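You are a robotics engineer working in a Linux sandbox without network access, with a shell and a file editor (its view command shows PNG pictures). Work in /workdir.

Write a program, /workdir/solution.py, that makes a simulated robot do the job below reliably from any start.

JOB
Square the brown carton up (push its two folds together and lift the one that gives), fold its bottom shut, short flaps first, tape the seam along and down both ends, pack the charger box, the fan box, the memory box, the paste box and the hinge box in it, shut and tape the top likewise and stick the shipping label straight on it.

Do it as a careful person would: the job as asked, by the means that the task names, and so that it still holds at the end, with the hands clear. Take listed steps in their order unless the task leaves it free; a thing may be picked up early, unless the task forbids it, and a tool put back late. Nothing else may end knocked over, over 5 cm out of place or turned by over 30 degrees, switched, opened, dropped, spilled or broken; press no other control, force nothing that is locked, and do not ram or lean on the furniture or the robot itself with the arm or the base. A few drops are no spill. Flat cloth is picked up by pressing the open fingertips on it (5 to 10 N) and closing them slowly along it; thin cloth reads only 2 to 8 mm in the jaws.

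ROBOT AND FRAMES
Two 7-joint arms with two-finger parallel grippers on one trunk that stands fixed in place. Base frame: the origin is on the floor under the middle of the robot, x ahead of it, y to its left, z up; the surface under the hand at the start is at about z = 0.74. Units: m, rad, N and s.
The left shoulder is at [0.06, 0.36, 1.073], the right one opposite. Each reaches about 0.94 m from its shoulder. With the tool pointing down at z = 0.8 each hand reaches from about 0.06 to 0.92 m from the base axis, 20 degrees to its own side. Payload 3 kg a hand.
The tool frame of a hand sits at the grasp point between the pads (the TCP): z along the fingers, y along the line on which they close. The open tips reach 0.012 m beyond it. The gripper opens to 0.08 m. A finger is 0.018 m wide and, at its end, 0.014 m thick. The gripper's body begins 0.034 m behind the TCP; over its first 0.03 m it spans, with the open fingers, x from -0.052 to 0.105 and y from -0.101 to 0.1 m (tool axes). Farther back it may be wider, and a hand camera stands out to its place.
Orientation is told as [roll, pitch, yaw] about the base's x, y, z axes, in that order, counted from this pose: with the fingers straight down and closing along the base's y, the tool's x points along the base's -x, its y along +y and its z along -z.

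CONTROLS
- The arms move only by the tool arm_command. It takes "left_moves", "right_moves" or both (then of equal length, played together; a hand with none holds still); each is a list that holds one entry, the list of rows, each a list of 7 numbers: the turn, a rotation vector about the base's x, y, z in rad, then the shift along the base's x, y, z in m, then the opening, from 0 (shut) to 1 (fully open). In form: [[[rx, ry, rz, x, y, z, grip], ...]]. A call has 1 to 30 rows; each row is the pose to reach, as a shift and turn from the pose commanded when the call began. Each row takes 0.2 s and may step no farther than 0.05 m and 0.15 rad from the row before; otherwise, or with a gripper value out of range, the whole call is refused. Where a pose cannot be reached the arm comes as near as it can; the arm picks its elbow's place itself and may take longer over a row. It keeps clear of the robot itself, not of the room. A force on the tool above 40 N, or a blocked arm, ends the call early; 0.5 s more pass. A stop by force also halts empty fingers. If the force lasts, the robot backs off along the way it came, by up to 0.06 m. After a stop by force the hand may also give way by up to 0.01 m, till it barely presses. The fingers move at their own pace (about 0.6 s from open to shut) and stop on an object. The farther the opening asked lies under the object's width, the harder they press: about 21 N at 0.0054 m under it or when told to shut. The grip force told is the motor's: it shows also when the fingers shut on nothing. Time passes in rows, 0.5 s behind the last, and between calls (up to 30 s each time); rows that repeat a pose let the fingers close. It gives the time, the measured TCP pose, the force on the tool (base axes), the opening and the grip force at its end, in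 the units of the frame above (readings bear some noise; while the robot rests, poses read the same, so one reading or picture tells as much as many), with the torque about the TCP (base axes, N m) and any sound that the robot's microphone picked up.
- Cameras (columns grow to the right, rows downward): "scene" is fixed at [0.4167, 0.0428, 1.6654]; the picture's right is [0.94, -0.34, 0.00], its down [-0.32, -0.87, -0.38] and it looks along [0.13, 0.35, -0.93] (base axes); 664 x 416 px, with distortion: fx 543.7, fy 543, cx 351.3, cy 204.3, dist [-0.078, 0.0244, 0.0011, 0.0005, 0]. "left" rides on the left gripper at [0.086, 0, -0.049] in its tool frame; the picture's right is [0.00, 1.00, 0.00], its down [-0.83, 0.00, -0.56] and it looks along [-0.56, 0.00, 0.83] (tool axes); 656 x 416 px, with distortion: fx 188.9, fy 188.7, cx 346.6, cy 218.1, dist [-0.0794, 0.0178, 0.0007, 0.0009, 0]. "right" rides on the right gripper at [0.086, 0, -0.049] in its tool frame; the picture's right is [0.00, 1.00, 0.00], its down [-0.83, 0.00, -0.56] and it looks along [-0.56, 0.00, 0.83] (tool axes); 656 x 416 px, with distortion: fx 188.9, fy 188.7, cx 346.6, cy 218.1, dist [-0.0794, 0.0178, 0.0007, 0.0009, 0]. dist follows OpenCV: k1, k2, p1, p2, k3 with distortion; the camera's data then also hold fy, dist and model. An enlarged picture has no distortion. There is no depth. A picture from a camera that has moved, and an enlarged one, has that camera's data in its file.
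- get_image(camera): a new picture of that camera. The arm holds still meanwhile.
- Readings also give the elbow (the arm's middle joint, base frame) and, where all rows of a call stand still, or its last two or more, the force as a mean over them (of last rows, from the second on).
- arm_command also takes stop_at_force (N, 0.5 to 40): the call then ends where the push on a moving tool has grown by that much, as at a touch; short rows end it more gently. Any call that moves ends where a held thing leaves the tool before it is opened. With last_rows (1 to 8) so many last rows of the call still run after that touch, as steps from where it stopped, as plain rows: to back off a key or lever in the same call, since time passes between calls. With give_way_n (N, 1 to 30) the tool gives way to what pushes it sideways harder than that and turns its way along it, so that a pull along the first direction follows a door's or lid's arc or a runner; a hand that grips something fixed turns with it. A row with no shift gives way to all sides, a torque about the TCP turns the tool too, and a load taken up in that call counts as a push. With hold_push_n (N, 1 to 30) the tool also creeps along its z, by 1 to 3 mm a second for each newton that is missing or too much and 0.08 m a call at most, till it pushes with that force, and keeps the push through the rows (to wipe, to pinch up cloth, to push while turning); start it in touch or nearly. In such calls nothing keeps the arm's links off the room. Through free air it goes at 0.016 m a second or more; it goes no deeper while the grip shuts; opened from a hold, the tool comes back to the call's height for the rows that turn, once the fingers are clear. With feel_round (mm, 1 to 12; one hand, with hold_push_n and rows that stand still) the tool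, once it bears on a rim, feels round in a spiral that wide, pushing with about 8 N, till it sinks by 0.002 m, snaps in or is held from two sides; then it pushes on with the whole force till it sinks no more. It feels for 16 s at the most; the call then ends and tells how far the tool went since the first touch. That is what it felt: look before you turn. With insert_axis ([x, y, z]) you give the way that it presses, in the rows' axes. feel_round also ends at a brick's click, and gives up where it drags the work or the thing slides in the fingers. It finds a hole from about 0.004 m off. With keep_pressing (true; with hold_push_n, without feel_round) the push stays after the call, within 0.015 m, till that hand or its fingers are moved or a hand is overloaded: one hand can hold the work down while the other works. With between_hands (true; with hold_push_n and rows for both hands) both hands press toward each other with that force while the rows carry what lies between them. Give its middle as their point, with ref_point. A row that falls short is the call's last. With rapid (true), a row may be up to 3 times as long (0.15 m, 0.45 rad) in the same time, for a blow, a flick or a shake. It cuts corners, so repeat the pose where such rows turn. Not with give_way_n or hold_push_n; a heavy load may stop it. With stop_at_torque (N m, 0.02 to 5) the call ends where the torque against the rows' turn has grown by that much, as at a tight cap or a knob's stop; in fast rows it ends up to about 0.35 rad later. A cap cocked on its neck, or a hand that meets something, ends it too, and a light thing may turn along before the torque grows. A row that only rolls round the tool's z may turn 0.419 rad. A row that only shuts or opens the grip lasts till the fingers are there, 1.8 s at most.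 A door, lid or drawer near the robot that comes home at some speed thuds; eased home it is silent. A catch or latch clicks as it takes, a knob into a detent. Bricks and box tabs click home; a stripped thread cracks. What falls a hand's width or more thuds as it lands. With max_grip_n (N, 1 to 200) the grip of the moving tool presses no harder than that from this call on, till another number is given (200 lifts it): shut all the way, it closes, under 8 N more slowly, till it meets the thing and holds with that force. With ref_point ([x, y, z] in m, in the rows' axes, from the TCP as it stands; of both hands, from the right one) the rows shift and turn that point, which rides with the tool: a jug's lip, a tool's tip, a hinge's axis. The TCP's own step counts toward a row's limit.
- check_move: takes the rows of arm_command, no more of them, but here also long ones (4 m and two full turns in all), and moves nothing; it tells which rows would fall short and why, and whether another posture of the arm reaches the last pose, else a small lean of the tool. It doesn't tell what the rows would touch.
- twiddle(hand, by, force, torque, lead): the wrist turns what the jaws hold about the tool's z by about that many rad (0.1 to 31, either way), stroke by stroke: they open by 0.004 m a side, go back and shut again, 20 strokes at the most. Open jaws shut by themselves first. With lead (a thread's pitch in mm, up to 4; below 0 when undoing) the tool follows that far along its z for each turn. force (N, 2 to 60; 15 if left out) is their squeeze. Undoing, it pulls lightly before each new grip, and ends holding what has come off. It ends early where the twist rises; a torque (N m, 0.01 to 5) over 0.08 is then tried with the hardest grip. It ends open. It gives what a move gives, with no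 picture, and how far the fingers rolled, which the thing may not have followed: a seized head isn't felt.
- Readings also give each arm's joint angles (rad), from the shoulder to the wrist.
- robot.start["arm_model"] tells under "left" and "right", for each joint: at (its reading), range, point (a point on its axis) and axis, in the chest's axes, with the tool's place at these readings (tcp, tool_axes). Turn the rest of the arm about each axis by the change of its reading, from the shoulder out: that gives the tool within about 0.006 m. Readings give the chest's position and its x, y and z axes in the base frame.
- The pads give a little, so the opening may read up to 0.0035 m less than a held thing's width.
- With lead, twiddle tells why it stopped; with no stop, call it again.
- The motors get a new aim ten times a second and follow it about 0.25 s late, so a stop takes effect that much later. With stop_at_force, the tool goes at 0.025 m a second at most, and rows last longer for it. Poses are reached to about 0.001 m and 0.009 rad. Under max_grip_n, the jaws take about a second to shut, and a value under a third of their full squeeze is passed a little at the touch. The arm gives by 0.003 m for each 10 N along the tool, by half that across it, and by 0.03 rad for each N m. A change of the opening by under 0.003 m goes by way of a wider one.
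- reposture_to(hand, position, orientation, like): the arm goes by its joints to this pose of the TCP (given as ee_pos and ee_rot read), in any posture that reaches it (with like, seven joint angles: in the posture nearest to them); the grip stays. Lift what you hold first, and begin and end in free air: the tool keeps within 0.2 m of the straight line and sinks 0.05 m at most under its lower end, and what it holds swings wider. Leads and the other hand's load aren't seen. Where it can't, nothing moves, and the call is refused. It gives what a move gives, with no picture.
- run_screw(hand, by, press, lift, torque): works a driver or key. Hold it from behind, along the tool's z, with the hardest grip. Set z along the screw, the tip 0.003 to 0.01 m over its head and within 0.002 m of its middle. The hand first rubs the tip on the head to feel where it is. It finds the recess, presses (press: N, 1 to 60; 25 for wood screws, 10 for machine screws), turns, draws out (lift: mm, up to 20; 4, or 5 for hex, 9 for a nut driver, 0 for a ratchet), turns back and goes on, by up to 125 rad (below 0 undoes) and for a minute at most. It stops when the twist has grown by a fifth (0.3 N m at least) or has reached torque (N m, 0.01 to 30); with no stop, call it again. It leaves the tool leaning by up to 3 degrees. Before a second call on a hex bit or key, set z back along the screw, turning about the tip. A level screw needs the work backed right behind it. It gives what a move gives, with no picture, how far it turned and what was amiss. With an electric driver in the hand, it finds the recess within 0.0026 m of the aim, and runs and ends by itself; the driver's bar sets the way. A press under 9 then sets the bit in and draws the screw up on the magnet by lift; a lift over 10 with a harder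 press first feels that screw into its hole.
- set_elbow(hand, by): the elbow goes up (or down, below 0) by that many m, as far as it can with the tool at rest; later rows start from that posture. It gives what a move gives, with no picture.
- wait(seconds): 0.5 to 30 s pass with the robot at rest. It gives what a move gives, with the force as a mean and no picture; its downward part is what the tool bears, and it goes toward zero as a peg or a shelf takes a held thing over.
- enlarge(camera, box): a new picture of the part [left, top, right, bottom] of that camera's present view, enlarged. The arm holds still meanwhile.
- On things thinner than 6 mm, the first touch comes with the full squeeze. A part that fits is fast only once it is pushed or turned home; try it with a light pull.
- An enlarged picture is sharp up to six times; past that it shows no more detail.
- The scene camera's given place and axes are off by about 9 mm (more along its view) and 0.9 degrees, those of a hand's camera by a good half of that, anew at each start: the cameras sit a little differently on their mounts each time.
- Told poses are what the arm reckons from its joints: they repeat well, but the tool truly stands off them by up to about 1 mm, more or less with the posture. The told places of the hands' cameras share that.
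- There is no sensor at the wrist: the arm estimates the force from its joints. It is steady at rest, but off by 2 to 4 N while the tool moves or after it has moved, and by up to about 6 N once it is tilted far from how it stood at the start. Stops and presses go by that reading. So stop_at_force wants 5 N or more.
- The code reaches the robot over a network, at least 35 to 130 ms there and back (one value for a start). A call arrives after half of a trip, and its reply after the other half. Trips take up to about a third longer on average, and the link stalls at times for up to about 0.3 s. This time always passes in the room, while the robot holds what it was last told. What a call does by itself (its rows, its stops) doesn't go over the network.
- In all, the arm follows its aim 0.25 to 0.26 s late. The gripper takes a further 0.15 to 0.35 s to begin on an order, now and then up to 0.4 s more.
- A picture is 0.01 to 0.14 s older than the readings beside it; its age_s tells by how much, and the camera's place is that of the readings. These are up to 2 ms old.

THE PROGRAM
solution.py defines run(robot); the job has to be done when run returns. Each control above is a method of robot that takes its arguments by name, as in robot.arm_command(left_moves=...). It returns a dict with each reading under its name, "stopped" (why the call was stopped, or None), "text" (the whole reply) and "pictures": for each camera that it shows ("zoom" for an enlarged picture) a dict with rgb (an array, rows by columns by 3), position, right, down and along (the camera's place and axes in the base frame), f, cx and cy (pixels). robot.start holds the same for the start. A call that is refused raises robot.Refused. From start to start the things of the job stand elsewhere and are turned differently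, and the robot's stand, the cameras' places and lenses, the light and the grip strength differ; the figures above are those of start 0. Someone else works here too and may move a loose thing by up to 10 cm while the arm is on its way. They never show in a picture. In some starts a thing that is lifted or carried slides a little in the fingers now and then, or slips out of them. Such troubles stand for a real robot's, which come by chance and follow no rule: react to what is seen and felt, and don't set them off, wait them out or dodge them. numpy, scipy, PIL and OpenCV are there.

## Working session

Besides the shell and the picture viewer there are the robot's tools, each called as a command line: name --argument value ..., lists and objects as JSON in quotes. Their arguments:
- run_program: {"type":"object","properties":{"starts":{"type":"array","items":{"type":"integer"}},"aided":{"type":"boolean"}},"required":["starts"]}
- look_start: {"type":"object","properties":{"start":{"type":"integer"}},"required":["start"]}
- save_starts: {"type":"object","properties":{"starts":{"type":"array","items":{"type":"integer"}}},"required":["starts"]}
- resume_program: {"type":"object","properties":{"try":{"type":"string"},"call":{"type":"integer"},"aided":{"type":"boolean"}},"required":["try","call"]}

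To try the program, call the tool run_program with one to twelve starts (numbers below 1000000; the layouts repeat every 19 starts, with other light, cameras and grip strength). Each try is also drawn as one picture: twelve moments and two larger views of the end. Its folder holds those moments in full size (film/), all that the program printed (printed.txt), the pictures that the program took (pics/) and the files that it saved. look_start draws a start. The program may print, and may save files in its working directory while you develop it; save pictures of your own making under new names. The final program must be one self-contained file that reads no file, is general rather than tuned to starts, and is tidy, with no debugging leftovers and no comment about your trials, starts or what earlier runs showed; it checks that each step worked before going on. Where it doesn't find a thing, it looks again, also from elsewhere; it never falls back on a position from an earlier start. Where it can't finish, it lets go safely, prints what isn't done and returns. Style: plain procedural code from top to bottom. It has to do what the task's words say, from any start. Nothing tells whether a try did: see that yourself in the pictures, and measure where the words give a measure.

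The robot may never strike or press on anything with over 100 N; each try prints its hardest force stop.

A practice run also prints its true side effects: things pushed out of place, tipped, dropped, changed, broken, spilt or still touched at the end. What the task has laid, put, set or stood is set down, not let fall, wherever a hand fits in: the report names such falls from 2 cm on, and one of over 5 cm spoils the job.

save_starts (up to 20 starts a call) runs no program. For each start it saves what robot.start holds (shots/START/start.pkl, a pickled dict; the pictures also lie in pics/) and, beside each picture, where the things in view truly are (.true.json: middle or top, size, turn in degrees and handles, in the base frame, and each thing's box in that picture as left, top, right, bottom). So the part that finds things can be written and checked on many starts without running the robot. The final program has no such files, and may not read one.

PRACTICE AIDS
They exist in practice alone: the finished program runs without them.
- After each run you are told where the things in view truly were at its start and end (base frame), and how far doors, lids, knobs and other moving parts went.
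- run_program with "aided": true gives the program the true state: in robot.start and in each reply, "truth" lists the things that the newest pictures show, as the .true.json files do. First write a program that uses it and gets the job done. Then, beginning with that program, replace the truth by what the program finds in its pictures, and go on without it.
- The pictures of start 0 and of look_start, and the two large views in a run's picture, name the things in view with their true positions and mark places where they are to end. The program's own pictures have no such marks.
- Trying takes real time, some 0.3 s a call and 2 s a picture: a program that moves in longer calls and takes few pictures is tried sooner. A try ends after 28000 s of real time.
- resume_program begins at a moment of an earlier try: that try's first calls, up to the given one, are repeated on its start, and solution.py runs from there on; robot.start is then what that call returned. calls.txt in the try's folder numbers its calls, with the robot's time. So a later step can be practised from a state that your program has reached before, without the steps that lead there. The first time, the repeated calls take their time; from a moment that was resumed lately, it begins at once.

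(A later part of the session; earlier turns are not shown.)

run_program --starts '[19,20,21,23,24,25,26,27]' --aided true

```text
start 19: the program ran to its end; ended at 1296 s after 687 calls; force stops 0; side effects: px label on the floor; picture: runs/050_start19/film.png
truly, at the start (base frame, m): charger box middle [0.693, 0.482, 0.755], turned -118.0 degrees; brown carton inside top [0.461, 0.328, 0.818], turned -86.0 degrees; fan box middle [0.666, 0.35, 0.751], turned -119.0 degrees; memory box middle [0.695, 0.254, 0.749], turned -87.0 degrees; paste box middle [0.771, 0.342, 0.752], turned 101.0 degrees; hinge box middle [0.692, 0.128, 0.752], turned -57.0 degrees; shipping label middle [0.421, 0.53, 0.815], turned -75.0 degrees; brown carton back wall middle [0.51, 0.181, 0.751], turned to 178.0 degrees (shut 90.0, open 0.0); brown carton back bottom flap middle [0.426, 0.176, 0.751], turned to 0.0 degrees (shut 90.0, open 0.0); red tape gun middle [0.552, -0.061, 0.769], turned 10.0 degrees; brown carton back top flap middle [0.594, 0.187, 0.751], turned to 0.0 degrees (shut 90.0, open 0.0); label feeder middle [0.446, 0.537, 0.777], turned -75.0 degrees; brown carton left bottom flap middle [0.418, 0.361, 0.748], turned to 0.0 degrees (shut 90.0, open 0.0); brown carton front bottom flap middle [0.417, 0.325, 0.742], turned to 0.0 degrees (shut 90.0, open 0.0); brown carton left wall middle [0.498, 0.366, 0.748], turned to 2.0 degrees (shut 90.0, open 0.0); brown carton left top flap middle [0.578, 0.371, 0.748], turned to 0.0 degrees (shut 90.0, open 0.0)
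truly, at the end (base frame, m): brown carton middle [0.462, 0.247, 0.787], turned 18.0 degrees; brown carton back top flap middle [0.497, 0.137, 0.833], turned to 90.3 degrees (shut 90.0, open 0.0); brown carton right top flap middle [0.556, 0.197, 0.829], turned to 90.0 degrees (shut 90.0, open 0.0); red tape gun middle [0.555, -0.058, 0.769], turned 9.0 degrees; brown carton back wall middle [0.509, 0.101, 0.787], turned to 90.1 degrees (shut 90.0, open 0.0); brown carton front top flap middle [0.474, 0.211, 0.833], turned to 90.3 degrees (shut 90.0, open 0.0); brown carton right wall middle [0.592, 0.208, 0.787], turned to 89.9 degrees (shut 90.0, open 0.0); brown carton left top flap middle [0.415, 0.152, 0.829], turned to 90.0 degrees (shut 90.0, open 0.0); label feeder middle [0.446, 0.537, 0.777], turned -75.0 degrees; red plug middle [0.578, -0.211, 0.745], turned -90.0 degrees; carton leaflet middle [0.921, 0.307, 0.873], turned -94.0 degrees; brown carton left wall middle [0.379, 0.14, 0.787], turned to 89.9 degrees (shut 90.0, open 0.0)
truly, parts that move: brown carton back wall turns from 90 (shut) to 0 (open) degrees: 178 at the start, 45 to 178 on the way, 90.1 at the end; brown carton back bottom flap turns from 90 (shut) to 0 (open) degrees: 0 at the start, -0.2 to 90.3 on the way, 90 at the end; brown carton back top flap turns from 90 (shut) to 0 (open) degrees: 0 at the start, -80.4 to 90.3 on the way, 90.3 at the end; brown carton left bottom flap turns from 90 (shut) to 0 (open) degrees: 0 at the start, 0 to 145.7 on the way, 89.7 at the end; brown carton front bottom flap turns from 90 (shut) to 0 (open) degrees: 0 at the start, -0.3 to 90.3 on the way, 90 at the end; brown carton left wall turns from 90 (shut) to 0 (open) degrees: 2 at the start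, 2 to 135 on the way, 89.9 at the end; brown carton left top flap turns from 90 (shut) to 0 (open) degrees: 0 at the start, -89.9 to 139 on the way, 90 at the end; brown carton front top flap turns from 90 (shut) to 0 (open) degrees: 0 at the start, -80.8 to 90.3 on the way, 90.3 at the end
Trouble in sticking the label on: an arm finds no way to its next pose.
Trouble in sticking the label on: the label is not to be seen.
Trouble in sticking the label on: the label is not to be seen.
Trouble in sticking the label on: the label is not to be seen.
Trouble in sticking the label on: the label is not to be seen.
Trouble in sticking the label on: the label is not to be seen.
Not done: sticking the label on.

start 20: the program ran to its end; ended at 1157 s after 614 calls; force stops 0; side effects: px label is still touched; picture: runs/050_start20/film.png
truly, at the start (base frame, m): charger box middle [0.722, 0.395, 0.755], turned 28.0 degrees; brown carton inside top [0.473, 0.215, 0.818], turned -90.0 degrees; fan box middle [0.698, 0.235, 0.751], turned -88.0 degrees; memory box middle [0.698, 0.135, 0.749], turned -89.0 degrees; paste box middle [0.659, 0.029, 0.752], turned -92.0 degrees; hinge box middle [0.731, -0.008, 0.752], turned -15.0 degrees; shipping label middle [0.523, 0.44, 0.815], turned -90.0 degrees; label feeder middle [0.549, 0.44, 0.777], turned -90.0 degrees; brown carton left bottom flap middle [0.433, 0.25, 0.748], turned to 0.0 degrees (shut 90.0, open 0.0); red tape gun middle [0.552, -0.161, 0.769], turned 10.0 degrees; brown carton left wall middle [0.513, 0.25, 0.748], turned to 2.0 degrees (shut 90.0, open 0.0); brown carton front bottom flap middle [0.429, 0.215, 0.742], turned to 0.0 degrees (shut 90.0, open 0.0); brown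 carton back wall middle [0.513, 0.065, 0.751], turned to 178.0 degrees (shut 90.0, open 0.0); brown carton back bottom flap middle [0.429, 0.065, 0.751], turned to 0.0 degrees (shut 90.0, open 0.0); brown carton left top flap middle [0.593, 0.25, 0.748], turned to 0.0 degrees (shut 90.0, open 0.0); brown carton back top flap middle [0.597, 0.065, 0.751], turned to 0.0 degrees (shut 90.0, open 0.0)
truly, at the end (base frame, m): brown carton middle [0.48, 0.178, 0.787], turned 11.0 degrees; shipping label middle [0.629, 0.247, 1.053], turned 20.0 degrees; brown carton right top flap middle [0.567, 0.117, 0.829], turned to 90.0 degrees (shut 90.0, open 0.0); brown carton front top flap middle [0.488, 0.141, 0.833], turned to 90.3 degrees (shut 90.0, open 0.0); red tape gun middle [0.554, -0.16, 0.769], turned 10.0 degrees; brown carton back top flap middle [0.503, 0.065, 0.833], turned to 90.3 degrees (shut 90.0, open 0.0); brown carton right wall middle [0.605, 0.125, 0.787], turned to 89.9 degrees (shut 90.0, open 0.0); brown carton back wall middle [0.51, 0.027, 0.787], turned to 90.1 degrees (shut 90.0, open 0.0); label feeder middle [0.549, 0.44, 0.777], turned -90.0 degrees; brown carton left top flap middle [0.423, 0.088, 0.829], turned to 90.0 degrees (shut 90.0, open 0.0); carton leaflet middle [0.897, 0.14, 0.873], turned -90.0 degrees; red plug middle [0.578, -0.311, 0.745], turned -90.0 degrees
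truly, parts that move: brown carton left bottom flap turns from 90 (shut) to 0 (open) degrees: 0 at the start, 0 to 143.7 on the way, 89.7 at the end; brown carton left wall turns from 90 (shut) to 0 (open) degrees: 2 at the start, 2 to 135 on the way, 89.9 at the end; brown carton front bottom flap turns from 90 (shut) to 0 (open) degrees: 0 at the start, -0.2 to 90.3 on the way, 90 at the end; brown carton back wall turns from 90 (shut) to 0 (open) degrees: 178 at the start, 45 to 178 on the way, 90.1 at the end; brown carton back bottom flap turns from 90 (shut) to 0 (open) degrees: 0 at the start, -0.3 to 90.4 on the way, 90 at the end; brown carton left top flap turns from 90 (shut) to 0 (open) degrees: 0 at the start, -90.2 to 146.9 on the way, 90 at the end; brown carton back top flap turns from 90 (shut) to 0 (open) degrees: 0 at the start, -80.9 to 90.3 on the way, 90.3 at the end; brown carton front top flap turns from 90 (shut) to 0 (open) degrees: 0 at the start, -81.1 to 90.3 on the way, 90.3 at the end
Trouble in packing the paste box: the fingers meet something at the paste box.
Trouble in sticking the label on: an arm finds no way to its next pose.
Trouble in sticking the label on: the label is not to be seen.
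Trouble in sticking the label on: the label is not to be seen.
Trouble in sticking the label on: the label is not to be seen.
Trouble in sticking the label on: the label is not to be seen.
Trouble in sticking the label on: the label is not to be seen.
Not done: sticking the label on.

start 21: the program ran to its end; ended at 870 s after 435 calls; force stops 0; side effects: none; picture: runs/050_start21/film.png
truly, at the start (base frame, m): charger box middle [0.722, 0.459, 0.755], turned 0.0 degrees; brown carton inside top [0.498, 0.205, 0.818], turned -106.0 degrees; fan box middle [0.756, 0.161, 0.751], turned -39.0 degrees; memory box middle [0.677, 0.375, 0.749], turned 98.0 degrees; paste box middle [0.766, 0.035, 0.752], turned -91.0 degrees; hinge box middle [0.678, -0.002, 0.752], turned -13.0 degrees; shipping label middle [0.487, 0.436, 0.815], turned -115.0 degrees; red tape gun middle [0.552, -0.161, 0.769], turned 10.0 degrees; brown carton back wall middle [0.494, 0.05, 0.751], turned to 178.0 degrees (shut 90.0, open 0.0); brown carton back top flap middle [0.574, 0.026, 0.751], turned to 0.0 degrees (shut 90.0, open 0.0); brown carton right bottom flap middle [0.407, 0.039, 0.744], turned to -0.0 degrees (shut 90.0, open 0.0); brown carton back bottom flap middle [0.413, 0.074, 0.751], turned to 0.0 degrees (shut 90.0, open 0.0); label feeder middle [0.51, 0.424, 0.777], turned -115.0 degrees; brown carton left bottom flap middle [0.47, 0.25, 0.748], turned to 0.0 degrees (shut 90.0, open 0.0); brown carton front bottom flap middle [0.456, 0.217, 0.742], turned to 0.0 degrees (shut 90.0, open 0.0); red plug middle [0.578, -0.311, 0.745], turned -90.0 degrees
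truly, at the end (base frame, m): brown carton middle [0.357, 0.103, 0.787], turned 89.0 degrees; charger box middle [0.794, 0.5, 0.755], turned -75.0 degrees; brown carton inside top [0.434, 0.102, 0.748], turned 89.0 degrees; fan box middle [0.756, 0.161, 0.751], turned -39.0 degrees; memory box middle [0.424, 0.171, 0.756], turned -172.0 degrees; paste box middle [0.427, 0.058, 0.759], turned -7.0 degrees; hinge box middle [0.678, -0.002, 0.752], turned -13.0 degrees; shipping label middle [0.487, 0.436, 0.815], turned -115.0 degrees; carton leaflet middle [0.922, 0.218, 0.873], turned -90.0 degrees; label feeder middle [0.51, 0.424, 0.777], turned -115.0 degrees; brown carton left top flap middle [0.433, -0.037, 0.855], turned to -47.9 degrees (shut 90.0, open 0.0)
truly, parts that move: brown carton back wall turns from 90 (shut) to 0 (open) degrees: 178 at the start, 45 to 178 on the way, 91 at the end; brown carton back top flap turns from 90 (shut) to 0 (open) degrees: 0 at the start, -80.4 to 2 on the way, -42.2 at the end; brown carton right bottom flap turns from 90 (shut) to 0 (open) degrees: -0 at the start, -0 to 153.3 on the way, 89.9 at the end; brown carton back bottom flap turns from 90 (shut) to 0 (open) degrees: 0 at the start, -0.4 to 90.4 on the way, 90 at the end; brown carton left bottom flap turns from 90 (shut) to 0 (open) degrees: 0 at the start, 0 to 141.8 on the way, 89.9 at the end; brown carton front bottom flap turns from 90 (shut) to 0 (open) degrees: 0 at the start, -0.1 to 90.4 on the way, 90.2 at the end; brown carton left wall turns from 90 (shut) to 0 (open) degrees: 2 at the start, 2 to 135 on the way, 89 at the end; brown carton left top flap turns from 90 (shut) to 0 (open) degrees: 0 at the start, -90 to 0.3 on the way, -47.9 at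 the end
Trouble in taping the bottom: the tape does not take on an end wall.
Trouble in taping the bottom: the tape does not take on an end wall.
Trouble in packing the charger box: stopped in row 3 (left hand): the held thing left the tool; the commanded pose is now the measured one.
Trouble in packing the charger box: the jaws do not close on the charger box.
Trouble in packing the charger box: the jaws do not close on the charger box.
Trouble in packing the charger box: the charger box has moved.
Trouble in packing the charger box: the charger box has moved.
Trouble in packing the charger box: the charger box has moved.
Not done: packing the charger box, packing the fan box, packing the hinge box, folding the top, taping the top, sticking the label on.

start 23: the program ran to its end; ended at 1088 s after 591 calls; force stops 0; side effects: none; picture: runs/050_start23/film.png
truly, at the start (base frame, m): charger box middle [0.719, 0.427, 0.755], turned -117.0 degrees; brown carton inside top [0.523, 0.215, 0.818], turned -90.0 degrees; fan box middle [0.748, 0.235, 0.751], turned -88.0 degrees; memory box middle [0.798, 0.144, 0.749], turned 82.0 degrees; paste box middle [0.777, 0.043, 0.752], turned -27.0 degrees; hinge box middle [0.733, 0.304, 0.752], turned 160.0 degrees; shipping label middle [0.573, 0.44, 0.815], turned -90.0 degrees; brown carton left bottom flap middle [0.483, 0.25, 0.748], turned to 0.0 degrees (shut 90.0, open 0.0); brown carton back top flap middle [0.647, 0.065, 0.751], turned to 0.0 degrees (shut 90.0, open 0.0); brown carton right top flap middle [0.643, 0.03, 0.744], turned to -0.0 degrees (shut 90.0, open 0.0); brown carton back wall middle [0.563, 0.065, 0.751], turned to 178.0 degrees (shut 90.0, open 0.0);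 brown carton right wall middle [0.563, 0.03, 0.744], turned to 2.0 degrees (shut 90.0, open 0.0); red tape gun middle [0.602, -0.161, 0.769], turned 10.0 degrees; brown carton front bottom flap middle [0.479, 0.215, 0.742], turned to 0.0 degrees (shut 90.0, open 0.0); brown carton left wall middle [0.563, 0.25, 0.748], turned to 2.0 degrees (shut 90.0, open 0.0); label feeder middle [0.599, 0.44, 0.777], turned -90.0 degrees
truly, at the end (base frame, m): brown carton middle [0.526, 0.156, 0.787], turned 12.0 degrees; shipping label middle [0.662, 0.264, 1.067], turned -64.0 degrees; brown carton back top flap middle [0.549, 0.043, 0.833], turned to 90.3 degrees (shut 90.0, open 0.0); brown carton right top flap middle [0.613, 0.096, 0.829], turned to 90.0 degrees (shut 90.0, open 0.0); brown carton front top flap middle [0.533, 0.119, 0.833], turned to 90.3 degrees (shut 90.0, open 0.0); red tape gun middle [0.603, -0.161, 0.769], turned 10.0 degrees; brown carton back wall middle [0.556, 0.006, 0.787], turned to 90.1 degrees (shut 90.0, open 0.0); label feeder middle [0.599, 0.44, 0.777], turned -90.0 degrees; brown carton left top flap middle [0.469, 0.066, 0.829], turned to 90.0 degrees (shut 90.0, open 0.0); brown carton right wall middle [0.651, 0.103, 0.787], turned to 89.9 degrees (shut 90.0, open 0.0); brown carton left wall middle [0.431, 0.058, 0.787], turned to 89.9 degrees (shut 90.0, open 0.0); red plug middle [0.628, -0.311, 0.745], turned -90.0 degrees
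truly, parts that move: brown carton left bottom flap turns from 90 (shut) to 0 (open) degrees: 0 at the start, 0 to 147.5 on the way, 89.7 at the end; brown carton back top flap turns from 90 (shut) to 0 (open) degrees: 0 at the start, -80.5 to 90.3 on the way, 90.3 at the end; brown carton right top flap turns from 90 (shut) to 0 (open) degrees: -0 at the start, -90.8 to 146.5 on the way, 90 at the end; brown carton back wall turns from 90 (shut) to 0 (open) degrees: 178 at the start, 45 to 178 on the way, 90.1 at the end; brown carton right wall turns from 90 (shut) to 0 (open) degrees: 2 at the start, 2 to 135 on the way, 89.9 at the end; brown carton front bottom flap turns from 90 (shut) to 0 (open) degrees: 0 at the start, -0.4 to 90.3 on the way, 90 at the end; brown carton left wall turns from 90 (shut) to 0 (open) degrees: 2 at the start, 2 to 135 on the way, 89.9 at the end; brown carton right bottom flap turns from 90 (shut) to 0 (open) degrees: -0 at the start, -0 to 147.2 on the way, 89.7 at the end
Trouble in packing the charger box: the charger box has moved.
Trouble in sticking the label on: an arm finds no way to its next pose.
Trouble in sticking the label on: the label is not to be seen.
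Trouble in sticking the label on: the label is not to be seen.
Trouble in sticking the label on: the label is not to be seen.
Trouble in sticking the label on: the label is not to be seen.
Trouble in sticking the label on: the label is not to be seen.
Not done: sticking the label on.

start 24: the program ran to its end; ended at 984 s after 493 calls; force stops 0; side effects: none; picture: runs/050_start24/film.png
truly, at the start (base frame, m): brown carton middle [0.365, 0.233, 0.742], turned -77.0 degrees; charger box middle [0.582, 0.419, 0.755], turned 109.0 degrees; brown carton inside top [0.326, 0.224, 0.818], turned -77.0 degrees; fan box middle [0.623, 0.301, 0.751], turned 170.0 degrees; memory box middle [0.551, 0.234, 0.749], turned -85.0 degrees; paste box middle [0.651, 0.159, 0.752], turned 90.0 degrees; hinge box middle [0.64, 0.059, 0.752], turned 50.0 degrees; shipping label middle [0.411, 0.455, 0.815], turned -92.0 degrees; brown carton back top flap middle [0.479, 0.105, 0.751], turned to 0.0 degrees (shut 90.0, open 0.0); brown carton back wall middle [0.398, 0.086, 0.751], turned to 178.0 degrees (shut 90.0, open 0.0); brown carton front top flap middle [0.446, 0.251, 0.742], turned to 0.0 degrees (shut 90.0, open 0.0); carton leaflet middle [0.809, 0.157, 0.873], turned -90.0 degrees; red tape gun middle [0.452, -0.111, 0.769], turned 10.0 degrees; brown carton left top flap middle [0.435, 0.284, 0.748], turned to 0.0 degrees (shut 90.0, open 0.0); label feeder middle [0.437, 0.454, 0.777], turned -92.0 degrees; brown carton back bottom flap middle [0.316, 0.068, 0.751], turned to 0.0 degrees (shut 90.0, open 0.0)
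truly, at the end (base frame, m): brown carton middle [0.428, 0.209, 0.787], turned 18.0 degrees; shipping label middle [0.442, 0.172, 0.835], turned -73.0 degrees; brown carton left top flap middle [0.382, 0.114, 0.829], turned to 90.0 degrees (shut 90.0, open 0.0); brown carton back top flap middle [0.464, 0.099, 0.833], turned to 90.3 degrees (shut 90.0, open 0.0); brown carton front top flap middle [0.44, 0.172, 0.833], turned to 90.3 degrees (shut 90.0, open 0.0); brown carton back wall middle [0.476, 0.063, 0.787], turned to 90.6 degrees (shut 90.0, open 0.0); label feeder middle [0.437, 0.454, 0.777], turned -92.0 degrees; brown carton left wall middle [0.345, 0.102, 0.787], turned to 89.4 degrees (shut 90.0, open 0.0); red tape gun middle [0.452, -0.107, 0.769], turned 9.0 degrees; brown carton right top flap middle [0.522, 0.158, 0.829], turned to 90.0 degrees (shut 90.0, open 0.0)
truly, parts that move: brown carton back top flap turns from 90 (shut) to 0 (open) degrees: 0 at the start, -80.5 to 90.3 on the way, 90.3 at the end; brown carton back wall turns from 90 (shut) to 0 (open) degrees: 178 at the start, 45 to 178 on the way, 90.6 at the end; brown carton front top flap turns from 90 (shut) to 0 (open) degrees: 0 at the start, -81.4 to 90.3 on the way, 90.3 at the end; brown carton left top flap turns from 90 (shut) to 0 (open) degrees: 0 at the start, -90.1 to 139 on the way, 90 at the end; brown carton back bottom flap turns from 90 (shut) to 0 (open) degrees: 0 at the start, -0.5 to 90.4 on the way, 90 at the end; brown carton left wall turns from 90 (shut) to 0 (open) degrees: 2 at the start, 2 to 135 on the way, 89.4 at the end; brown carton left bottom flap turns from 90 (shut) to 0 (open) degrees: 0 at the start, 0 to 149.8 on the way, 89.7 at the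 end; brown carton front bottom flap turns from 90 (shut) to 0 (open) degrees: 0 at the start, -0.4 to 90.4 on the way, 90 at the end
Trouble in packing the memory box: the fingers meet something at the memory box.
Trouble in packing the memory box: the fingers meet something at the memory box.
Trouble in packing the memory box: the fingers meet something at the memory box.
Trouble in packing the memory box: the fingers meet something at the memory box.
Trouble in packing the fan box: the jaws do not close on the fan box.
The carton is packed, taped and labelled.

start 25: the program ran to its end; ended at 889 s after 404 calls; force stops 0; side effects: none; picture: runs/050_start25/film.png
truly, at the start (base frame, m): charger box middle [0.683, 0.391, 0.755], turned 0.0 degrees; brown carton inside top [0.476, 0.176, 0.818], turned -111.0 degrees; fan box middle [0.726, 0.243, 0.751], turned -53.0 degrees; memory box middle [0.694, 0.128, 0.749], turned -86.0 degrees; paste box middle [0.756, 0.124, 0.752], turned -90.0 degrees; hinge box middle [0.661, 0.012, 0.752], turned -23.0 degrees; shipping label middle [0.45, 0.432, 0.815], turned -99.0 degrees; label feeder middle [0.475, 0.428, 0.777], turned -99.0 degrees; brown carton right wall middle [0.446, -0.011, 0.744], turned to 2.0 degrees (shut 90.0, open 0.0); brown carton back wall middle [0.459, 0.022, 0.751], turned to 178.0 degrees (shut 90.0, open 0.0); brown carton right bottom flap middle [0.372, 0.018, 0.744], turned to -0.0 degrees (shut 90.0, open 0.0); brown carton back bottom flap middle [0.381, 0.052, 0.751], turned to 0.0 degrees (shut 90.0, open 0.0); brown carton left bottom flap middle [0.451, 0.223, 0.748], turned to 0.0 degrees (shut 90.0, open 0.0); brown carton right top flap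 middle [0.521, -0.04, 0.744], turned to -0.0 degrees (shut 90.0, open 0.0); brown carton back top flap middle [0.537, -0.008, 0.751], turned to 0.0 degrees (shut 90.0, open 0.0); brown carton front bottom flap middle [0.435, 0.192, 0.742], turned to 0.0 degrees (shut 90.0, open 0.0)
truly, at the end (base frame, m): brown carton middle [0.475, 0.169, 0.787], turned 13.0 degrees; shipping label middle [0.484, 0.132, 0.835], turned -77.0 degrees; brown carton back top flap middle [0.503, 0.057, 0.833], turned to 90.3 degrees (shut 90.0, open 0.0); brown carton front top flap middle [0.484, 0.132, 0.833], turned to 90.3 degrees (shut 90.0, open 0.0); brown carton left top flap middle [0.421, 0.079, 0.829], turned to 90.0 degrees (shut 90.0, open 0.0); brown carton back wall middle [0.511, 0.02, 0.787], turned to 90.9 degrees (shut 90.0, open 0.0); brown carton right top flap middle [0.565, 0.11, 0.829], turned to 90.0 degrees (shut 90.0, open 0.0); label feeder middle [0.475, 0.428, 0.777], turned -99.0 degrees; red tape gun middle [0.554, -0.159, 0.769], turned 10.0 degrees; brown carton left wall middle [0.384, 0.07, 0.787], turned to 89.1 degrees (shut 90.0, open 0.0); brown carton right wall middle [0.602, 0.119, 0.787], turned to 89.1 degrees (shut 90.0, open 0.0)
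truly, parts that move: brown carton right wall turns from 90 (shut) to 0 (open) degrees: 2 at the start, 2 to 135 on the way, 89.1 at the end; brown carton back wall turns from 90 (shut) to 0 (open) degrees: 178 at the start, 45 to 178 on the way, 90.9 at the end; brown carton right bottom flap turns from 90 (shut) to 0 (open) degrees: -0 at the start, -0 to 146.9 on the way, 89.7 at the end; brown carton back bottom flap turns from 90 (shut) to 0 (open) degrees: 0 at the start, -0.2 to 90.3 on the way, 90 at the end; brown carton left bottom flap turns from 90 (shut) to 0 (open) degrees: 0 at the start, 0 to 144.9 on the way, 89.7 at the end; brown carton right top flap turns from 90 (shut) to 0 (open) degrees: -0 at the start, -90.2 to 146.4 on the way, 90 at the end; brown carton back top flap turns from 90 (shut) to 0 (open) degrees: 0 at the start, -80.5 to 90.3 on the way, 90.3 at the end; brown carton front bottom flap turns from 90 (shut) to 0 (open) degrees: 0 at the start, -0.2 to 90.3 on the way, 90 at the end
Trouble in taping the bottom: stopped in row 9 (right hand): the held thing left the tool; the commanded pose is now the measured one.
The carton is packed, taped and labelled.

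start 26: the program ran to its end; ended at 181 s after 106 calls; force stops 6, the hardest at 40 N; side effects: px gun was pushed out of place; px gun is still touched; picture: runs/050_start26/film.png
truly, at the start (base frame, m): charger box middle [0.628, 0.445, 0.755], turned -50.0 degrees; brown carton inside top [0.497, 0.164, 0.818], turned -77.0 degrees; fan box middle [0.752, 0.233, 0.751], turned -162.0 degrees; memory box middle [0.698, 0.135, 0.749], turned -89.0 degrees; paste box middle [0.765, 0.103, 0.752], turned 90.0 degrees; hinge box middle [0.766, 0.0, 0.752], turned 84.0 degrees; shipping label middle [0.416, 0.42, 0.815], turned -100.0 degrees; brown carton back wall middle [0.569, 0.026, 0.751], turned to 178.0 degrees (shut 90.0, open 0.0); brown carton back top flap middle [0.65, 0.044, 0.751], turned to 0.0 degrees (shut 90.0, open 0.0); red tape gun middle [0.552, -0.161, 0.769], turned 10.0 degrees; brown carton back bottom flap middle [0.487, 0.008, 0.751], turned to 0.0 degrees (shut 90.0, open 0.0); label feeder middle [0.442, 0.415, 0.777], turned -100.0 degrees; brown carton front top flap middle [0.618, 0.19, 0.742], turned to 0.0 degrees (shut 90.0, open 0.0); brown carton left wall middle [0.528, 0.207, 0.748], turned to 2.0 degrees (shut 90.0, open 0.0); brown carton left top flap middle [0.606, 0.224, 0.748], turned to 0.0 degrees (shut 90.0, open 0.0); brown carton front bottom flap middle [0.454, 0.154, 0.742], turned to 0.0 degrees (shut 90.0, open 0.0)
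truly, at the end (base frame, m): charger box middle [0.628, 0.445, 0.755], turned -50.0 degrees; brown carton inside top [0.388, 0.151, 0.818], turned -92.0 degrees; fan box middle [0.752, 0.233, 0.751], turned -162.0 degrees; memory box middle [0.698, 0.135, 0.749], turned -89.0 degrees; paste box middle [0.765, 0.103, 0.752], turned 90.0 degrees; hinge box middle [0.766, 0.0, 0.752], turned 84.0 degrees; shipping label middle [0.416, 0.42, 0.815], turned -100.0 degrees; brown carton left top flap middle [0.509, 0.182, 0.748], turned to 0.2 degrees (shut 90.0, open 0.0); brown carton left wall middle [0.429, 0.185, 0.748], turned to 2.0 degrees (shut 90.0, open 0.0); brown carton back wall middle [0.423, 0.0, 0.751], turned to 178.0 degrees (shut 90.0, open 0.0); brown carton back bottom flap middle [0.339, 0.003, 0.751], turned to 0.0 degrees (shut 90.0, open 0.0); brown carton front top flap middle [0.512, 0.147, 0.742], turned to 0.1 degrees (shut 90.0, open 0.0); red tape gun middle [0.314, -0.167, 0.763], turned -16.0 degrees; brown carton left bottom flap middle [0.349, 0.188, 0.748], turned to 0.0 degrees (shut 90.0, open 0.0); brown carton back top flap middle [0.507, -0.003, 0.751], turned to 0.0 degrees (shut 90.0, open 0.0); brown carton front bottom flap middle [0.344, 0.153, 0.742], turned to 0.0 degrees (shut 90.0, open 0.0)
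truly, parts that move: brown carton back wall turns from 90 (shut) to 0 (open) degrees: 178 at the start, 178 to 178 on the way, 178 at the end; brown carton back top flap turns from 90 (shut) to 0 (open) degrees: 0 at the start, 0 to 0 on the way, 0 at the end; brown carton back bottom flap turns from 90 (shut) to 0 (open) degrees: 0 at the start, 0 to 0 on the way, 0 at the end; brown carton front top flap turns from 90 (shut) to 0 (open) degrees: 0 at the start, 0 to 0.1 on the way, 0.1 at the end; brown carton left wall turns from 90 (shut) to 0 (open) degrees: 2 at the start, 2 to 2 on the way, 2 at the end; brown carton left top flap turns from 90 (shut) to 0 (open) degrees: 0 at the start, 0 to 0.2 on the way, 0.2 at the end; brown carton front bottom flap turns from 90 (shut) to 0 (open) degrees: 0 at the start, 0 to 0 on the way, 0 at the end; brown carton left bottom flap turns from 90 (shut) to 0 (open) degrees: 0 at the start, 0 to 0 on the way, 0 at the end
Trouble in squaring the carton up: stopped in row 8 (right hand): the force on the tool passed its limit at 40 N (the readings are from after the stop); the commanded pose is now the measured one.
Trouble in squaring the carton up: stopped in row 8 (right hand): the force on the tool passed its limit at 40 N (the readings are from after the stop); the commanded pose is now the measured one.
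Trouble in squaring the carton up: stopped in row 30 (right hand): the force on the tool passed its limit at 40 N (the readings are from after the stop); the commanded pose is now the measured one.
Trouble in squaring the carton up: stopped in row 8 (right hand): the force on the tool passed its limit at 40 N (the readings are from after the stop); the commanded pose is now the measured one.
Trouble in squaring the carton up: stopped in row 8 (right hand): the force on the tool passed its limit at 40 N (the readings are from after the stop); the commanded pose is now the measured one.
Trouble in squaring the carton up: stopped in row 7 (right hand): the force on the tool passed its limit at 40 N (the readings are from after the stop); the commanded pose is now the measured one.
Not done: squaring the carton up, folding the bottom, taping the bottom, turning the carton over, packing the memory box, packing the paste box, packing the charger box, packing the fan box, packing the hinge box, folding the top, taping the top, sticking the label on.

start 27: the program ran to its end; ended at 912 s after 429 calls; force stops 2, the hardest at 40 N; side effects: none; picture: runs/050_start27/film.png
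truly, at the start (base frame, m): charger box middle [0.661, 0.237, 0.755], turned 88.0 degrees; brown carton inside top [0.448, 0.208, 0.818], turned -96.0 degrees; fan box middle [0.733, 0.195, 0.751], turned -175.0 degrees; memory box middle [0.712, 0.11, 0.749], turned -15.0 degrees; paste box middle [0.711, 0.033, 0.752], turned 3.0 degrees; hinge box middle [0.71, -0.023, 0.752], turned -13.0 degrees; shipping label middle [0.551, 0.442, 0.815], turned -103.0 degrees; brown carton left bottom flap middle [0.412, 0.247, 0.748], turned to 0.0 degrees (shut 90.0, open 0.0); brown carton left wall middle [0.491, 0.238, 0.748], turned to 2.0 degrees (shut 90.0, open 0.0); brown carton front bottom flap middle [0.404, 0.212, 0.742], turned to 0.0 degrees (shut 90.0, open 0.0); brown carton back top flap middle [0.555, 0.046, 0.751], turned to 0.0 degrees (shut 90.0, open 0.0); brown carton right top flap middle [0.547, 0.011, 0.744], turned to -0.0 degrees (shut 90.0, open 0.0); red tape gun middle [0.552, -0.161, 0.769], turned 10.0 degrees; brown carton left top flap middle [0.571, 0.23, 0.748], turned to 0.0 degrees (shut 90.0, open 0.0); brown carton back wall middle [0.472, 0.054, 0.751], turned to 178.0 degrees (shut 90.0, open 0.0); brown carton right wall middle [0.468, 0.019, 0.744], turned to 2.0 degrees (shut 90.0, open 0.0)
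truly, at the end (base frame, m): brown carton middle [0.476, 0.175, 0.787], turned 12.0 degrees; shipping label middle [0.489, 0.137, 0.835], turned -77.0 degrees; brown carton back top flap middle [0.501, 0.062, 0.833], turned to 90.2 degrees (shut 90.0, open 0.0); brown carton front top flap middle [0.484, 0.137, 0.833], turned to 90.3 degrees (shut 90.0, open 0.0); brown carton left top flap middle [0.42, 0.084, 0.829], turned to 90.0 degrees (shut 90.0, open 0.0); brown carton back wall middle [0.509, 0.025, 0.787], turned to 90.3 degrees (shut 90.0, open 0.0); brown carton right top flap middle [0.564, 0.115, 0.829], turned to 90.0 degrees (shut 90.0, open 0.0); red tape gun middle [0.554, -0.164, 0.769], turned 10.0 degrees; label feeder middle [0.576, 0.436, 0.777], turned -103.0 degrees; brown carton left wall middle [0.383, 0.076, 0.787], turned to 89.7 degrees (shut 90.0, open 0.0); brown carton right wall middle [0.601, 0.123, 0.787], turned to 89.7 degrees (shut 90.0, open 0.0)
truly, parts that move: brown carton left bottom flap turns from 90 (shut) to 0 (open) degrees: 0 at the start, 0 to 145.3 on the way, 89.7 at the end; brown carton left wall turns from 90 (shut) to 0 (open) degrees: 2 at the start, 2 to 135 on the way, 89.7 at the end; brown carton front bottom flap turns from 90 (shut) to 0 (open) degrees: 0 at the start, -0.5 to 90.3 on the way, 90 at the end; brown carton back top flap turns from 90 (shut) to 0 (open) degrees: 0 at the start, -81.1 to 90.3 on the way, 90.2 at the end; brown carton right top flap turns from 90 (shut) to 0 (open) degrees: -0 at the start, -90.2 to 146.4 on the way, 90 at the end; brown carton left top flap turns from 90 (shut) to 0 (open) degrees: 0 at the start, -90.8 to 139 on the way, 90 at the end; brown carton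 back wall turns from 90 (shut) to 0 (open) degrees: 178 at the start, 45 to 178 on the way, 90.3 at the end; brown carton right wall turns from 90 (shut) to 0 (open) degrees: 2 at the start, 2 to 135 on the way, 89.7 at the end
Trouble in packing the paste box: the fingers meet something at the paste box.
Trouble in sticking the label on: stopped (left hand): the force on the tool passed its limit at 40 N (the readings are from after the stop); the commanded pose is now the measured one.
The left hand could not get clear: stopped in row 3 (left hand): the force on the tool passed its limit at 40 N (the readings are from after the stop); the commanded pose is now the measured one
The carton is packed, taped and labelled.
```

```bash
cd /workdir && python3 dev/sum.py '050*' 2>&1 | head -120; wc -l dev/sol/*.py
```

```text
== 050_start19 L0 RETURNED job 12 calls [12, 17, 26, 38, 35, 20, 18, 18, 18, 18, 27, 38, 221]
  tape  s| s| f| r| r||| r|| s| s| rS / s| s| f| r| r||| r|| s| s| rS  shows b.05 b.00 b.04 b.23 t.00 t.00 t.09 t.18 l.09 l.99 l1 l.99 l.99 l1 l.99 l1 l.99  lowq {'label': 13}  F 
  err bottom:J2(10,9,1.0)J2(10,2,1.2) label:J12(-185,76,89.9)J12(56,210,38.2)
    #207 J6 put_in:9 |l e(-0,-0,1) o25.0 STOPPED row 9
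    #370 J12 REFUSED reposture_to left prepare:16<stick_label:7 it found no way there; nothing moved
    #370 J12 REFUSED reposture_to left prepare:16<stick_label:7 it found no way there; nothing moved
    #372 J12 REFUSED reposture_to left prepare:16<stick_label:7 it found no way there; nothing moved
    #372 J12 REFUSED reposture_to left prepare:16<stick_label:7 it found no way there; nothing moved
    #372 J12 !prepare an arm finds no way to its next pose
    #388 J12 no label
== 050_start20 L1 RETURNED job 12 calls [12, 17, 26, 37, 34, 20, 33, 18, 18, 18, 27, 37, 151]
  tape  s| s| f| r| r||| r|| s| s| rS / s| s| f| r| r||| r||| s| s| rS  shows b.08 b.00 b.01 b.19 t.00 t.00 t.11 t.21 l.09 l.05  lowq {'label': 13}  F 
  err bottom:J2(10,9,0.2)J2(10,3,1.4) top:J4(-25,62,0.7) label:J12(-85,183,0.2)
    #199 J6 pick:12 |l e(0,0,7) o61.8 STOPPED row 4
    #199 J6 !pick the fingers meet something at the paste box
    #387 J12 REFUSED reposture_to left prepare:16<stick_label:7 it found no way there; nothing moved
    #387 J12 REFUSED reposture_to left prepare:16<stick_label:7 it found no way there; nothing moved
    #389 J12 REFUSED reposture_to left prepare:16<stick_label:7 it found no way there; nothing moved
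    #390 J12 REFUSED reposture_to left prepare:16<stick_label:7 it found no way there; nothing moved
    #390 J12 !prepare an arm finds no way to its next pose
== 050_start21 L2 RETURNED job 7 calls [12, 17, 26, 126, 34, 20, 18, 88]
  tape  s| s| f| r| r||| r|| s- s- s- s- s- s- s- s- tS f| r| r||| r|| s- s- s- s- s- s- s- s- tS f| r| r||| r|| s- s- s| s- s- s- s- rS  shows b.07 b.00 b.01 b.10  lowq   F {'stand_up': 19, 'let_go': 24, 'pick': 24}
  err flat:J1(-3,-7,-0.3) bottom:J2(10,9,1.8)J2(9,2,1.7) top:J4(-27,63,-0.2) charger:J7(-9,-4,1.2)J7(-9,-4,1.1)J7(-9,-4,1.0)
    #118 J3 !stick_on_wall<run_tape the tape does not take on an end wall
    #166 J3 !stick_on_wall<run_tape the tape does not take on an end wall
    #246 J4 REFUSED reposture_to right prepare:16<move_carton:15<open_for_packing:15 it found no way
    #324 J7 !pick stopped in row 3 (left hand): the held thing left the tool; the commanded pose is now the
    #346 J7 !pick the jaws do not close on the charger box
    #368 J7 !pick the jaws do not close on the charger box
    #386 J7 !pick the charger box has moved
== 050_start23 L4 RETURNED job 12 calls [12, 17, 26, 37, 34, 20, 18, 31, 18, 18, 27, 37, 133]
  tape  s| s| f| r| r||| r|| s| s| rS / s| s| f| r| r||| r|| s| s| rS  shows b.05 b.00 b.07 b.24 t.00 t.00 t.12 t.21 l.10  lowq {'label': 15}  F 
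  err bottom:J2(12,9,0.7)J2(12,2,1.0) top:J4(-25,64,-0.3)
    #218 J7 !pick the charger box has moved
    #268 J8 put_in:9 |l e(-0,-0,3) o54.3 STOPPED row 9
    #385 J12 REFUSED reposture_to left prepare:16<stick_label:7 it found no way there; nothing moved
    #385 J12 REFUSED reposture_to left prepare:16<stick_label:7 it found no way there; nothing moved
    #387 J12 REFUSED reposture_to left prepare:16<stick_label:7 it found no way there; nothing moved
    #388 J12 REFUSED reposture_to left prepare:16<stick_label:7 it found no way there; nothing moved
    #388 J12 !prepare an arm finds no way to its next pose
== 050_start24 L5 RETURNED job 12 calls [12, 17, 26, 38, 34, 80, 18, 18, 34, 18, 27, 38, 24]
  tape  s| s| f| r| r||| r|| s| s| rS / s| s| f| r| r||| r|| s| s| rS  shows b.02 b.04 b.14 b.08 t.00 t.01 t.14 t.09 l.08  lowq   F {'stand_up': 20}
  err bottom:J2(12,12,0.9)J2(13,7,0.4) top:J4(-36,61,-0.0)J10(88,-26,-72.1)
    #176 J5 pick:12 |l e(0,-0,5) o70.0 STOPPED row 4
    #176 J5 !pick the fingers meet something at the memory box
    #197 J5 pick:12 |l e(0,-0,5) o70.0 STOPPED row 4
    #197 J5 !pick the fingers meet something at the memory box
    #218 J5 pick:12 |l e(0,-0,5) o70.0 STOPPED row 4
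    #218 J5 !pick the fingers meet something at the memory box
    #239 J5 pick:12 |l e(-0,0,5) o70.0 STOPPED row 4
== 050_start25 L6 RETURNED job 12 calls [12, 17, 26, 54, 34, 20, 18, 18, 18, 18, 27, 37, 22]
  tape  s| s| f| r| r||| r|| s| s| rS / s| s| f| r| r||| r|| s| s| rS  shows b.04 b.00 b.11 b.15 t.00 t.00 t.11 t.22 l.08  lowq   F {'stand_up': 21}
  err bottom:J2(10,9,1.7)J2(10,3,1.4) top:J4(-40,44,0.5)
    #91 J3 !take_gun stopped in row 9 (right hand): the held thing left the tool; the commanded pose is no
    #272 J8 put_in:9 |l e(1,-0,2) o54.3 STOPPED row 9
    #294 J9 put_in:9 |r e(0,0,4) o33.3 STOPPED row 9
== 050_start26 L7 RETURNED job 1 calls [12, 52]
  tape   shows   lowq   F 
    #27 J1 draw_flat:16 |l e(113,47,17) o0.0 |r e(209,17,18) o3.1 STOPPED row 8
    #27 J1 !draw_flat stopped in row 8 (right hand): the force on the tool passed its limit at 40 N (the r
    #39 J1 draw_flat:16 |l e(114,45,18) o0.0 |r e(210,14,18) o0.0 STOPPED row 8
    #39 J1 !draw_flat stopped in row 8 (right hand): the force on the tool passed its limit at 40 N (the r
    #51 J1 draw_flat:16 |l e(3,5,4) o0.0 |r e(6,-5,12) o0.0 STOPPED row 30
    #51 J1 !draw_flat stopped in row 30 (right hand): the force on the tool passed its limit at 40 N (the 
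    #70 J1 draw_flat:16 |l e(9,15,-131) o0.0 |r e(47,-2,-130) o13.9 STOPPED row 8
== 050_start27 L8 RETURNED job 12 calls [12, 17, 26, 37, 34, 20, 33, 18, 18, 18, 27, 37, 39]
  tape  s| s| f| r| r||| r|| s| s| rS / s| s| f| r| r||| r|| s| s| rS  shows b.14 b.02 b.26 b.18 t.00 t.00 t.24 t.24 l.09  lowq   F 
  err bottom:J2(12,8,0.8)J2(82,45,-27.9) top:J4(-52,73,0.2) charger:J7(6,-0,2.0)
    #199 J6 pick:12 |l e(0,-0,11) o61.6 STOPPED row 4
    #199 J6 !pick the fingers meet something at the paste box
    #383 J12 prepare:16<take_label:7<stick_label:5 l q(0.8,-0.0,-1.0,2.4,0.7,1.1,-0.4) dq1.42 STOPPED stopped
    #383 J12 !travel<prepare<take_label stopped (left hand): the force on the tool passed its limit at 40 N 
    #389 J12 let_go:9 |l e(-1,-1,-115) o80.0 STOPPED row 3
    #408 J12 REFUSED reposture_to left prepare:16<stick_label:7 it found no way there; nothing moved
    #408 J12 REFUSED reposture_to left prepare:16<stick_label:7 it found no way there; nothing moved
  177 dev/sol/10_base.py
   79 dev/sol/20_arm.py
  237 dev/sol/30_motion.py
  212 dev/sol/40_vision.py
   78 dev/sol/45_find.py
  317 dev/sol/50_carton.py
  188 dev/sol/55_tape.py
  126 dev/sol/60_pack.py
   87 dev/sol/70_label.py
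   49 dev/sol/90_run.py
 1550 total
```

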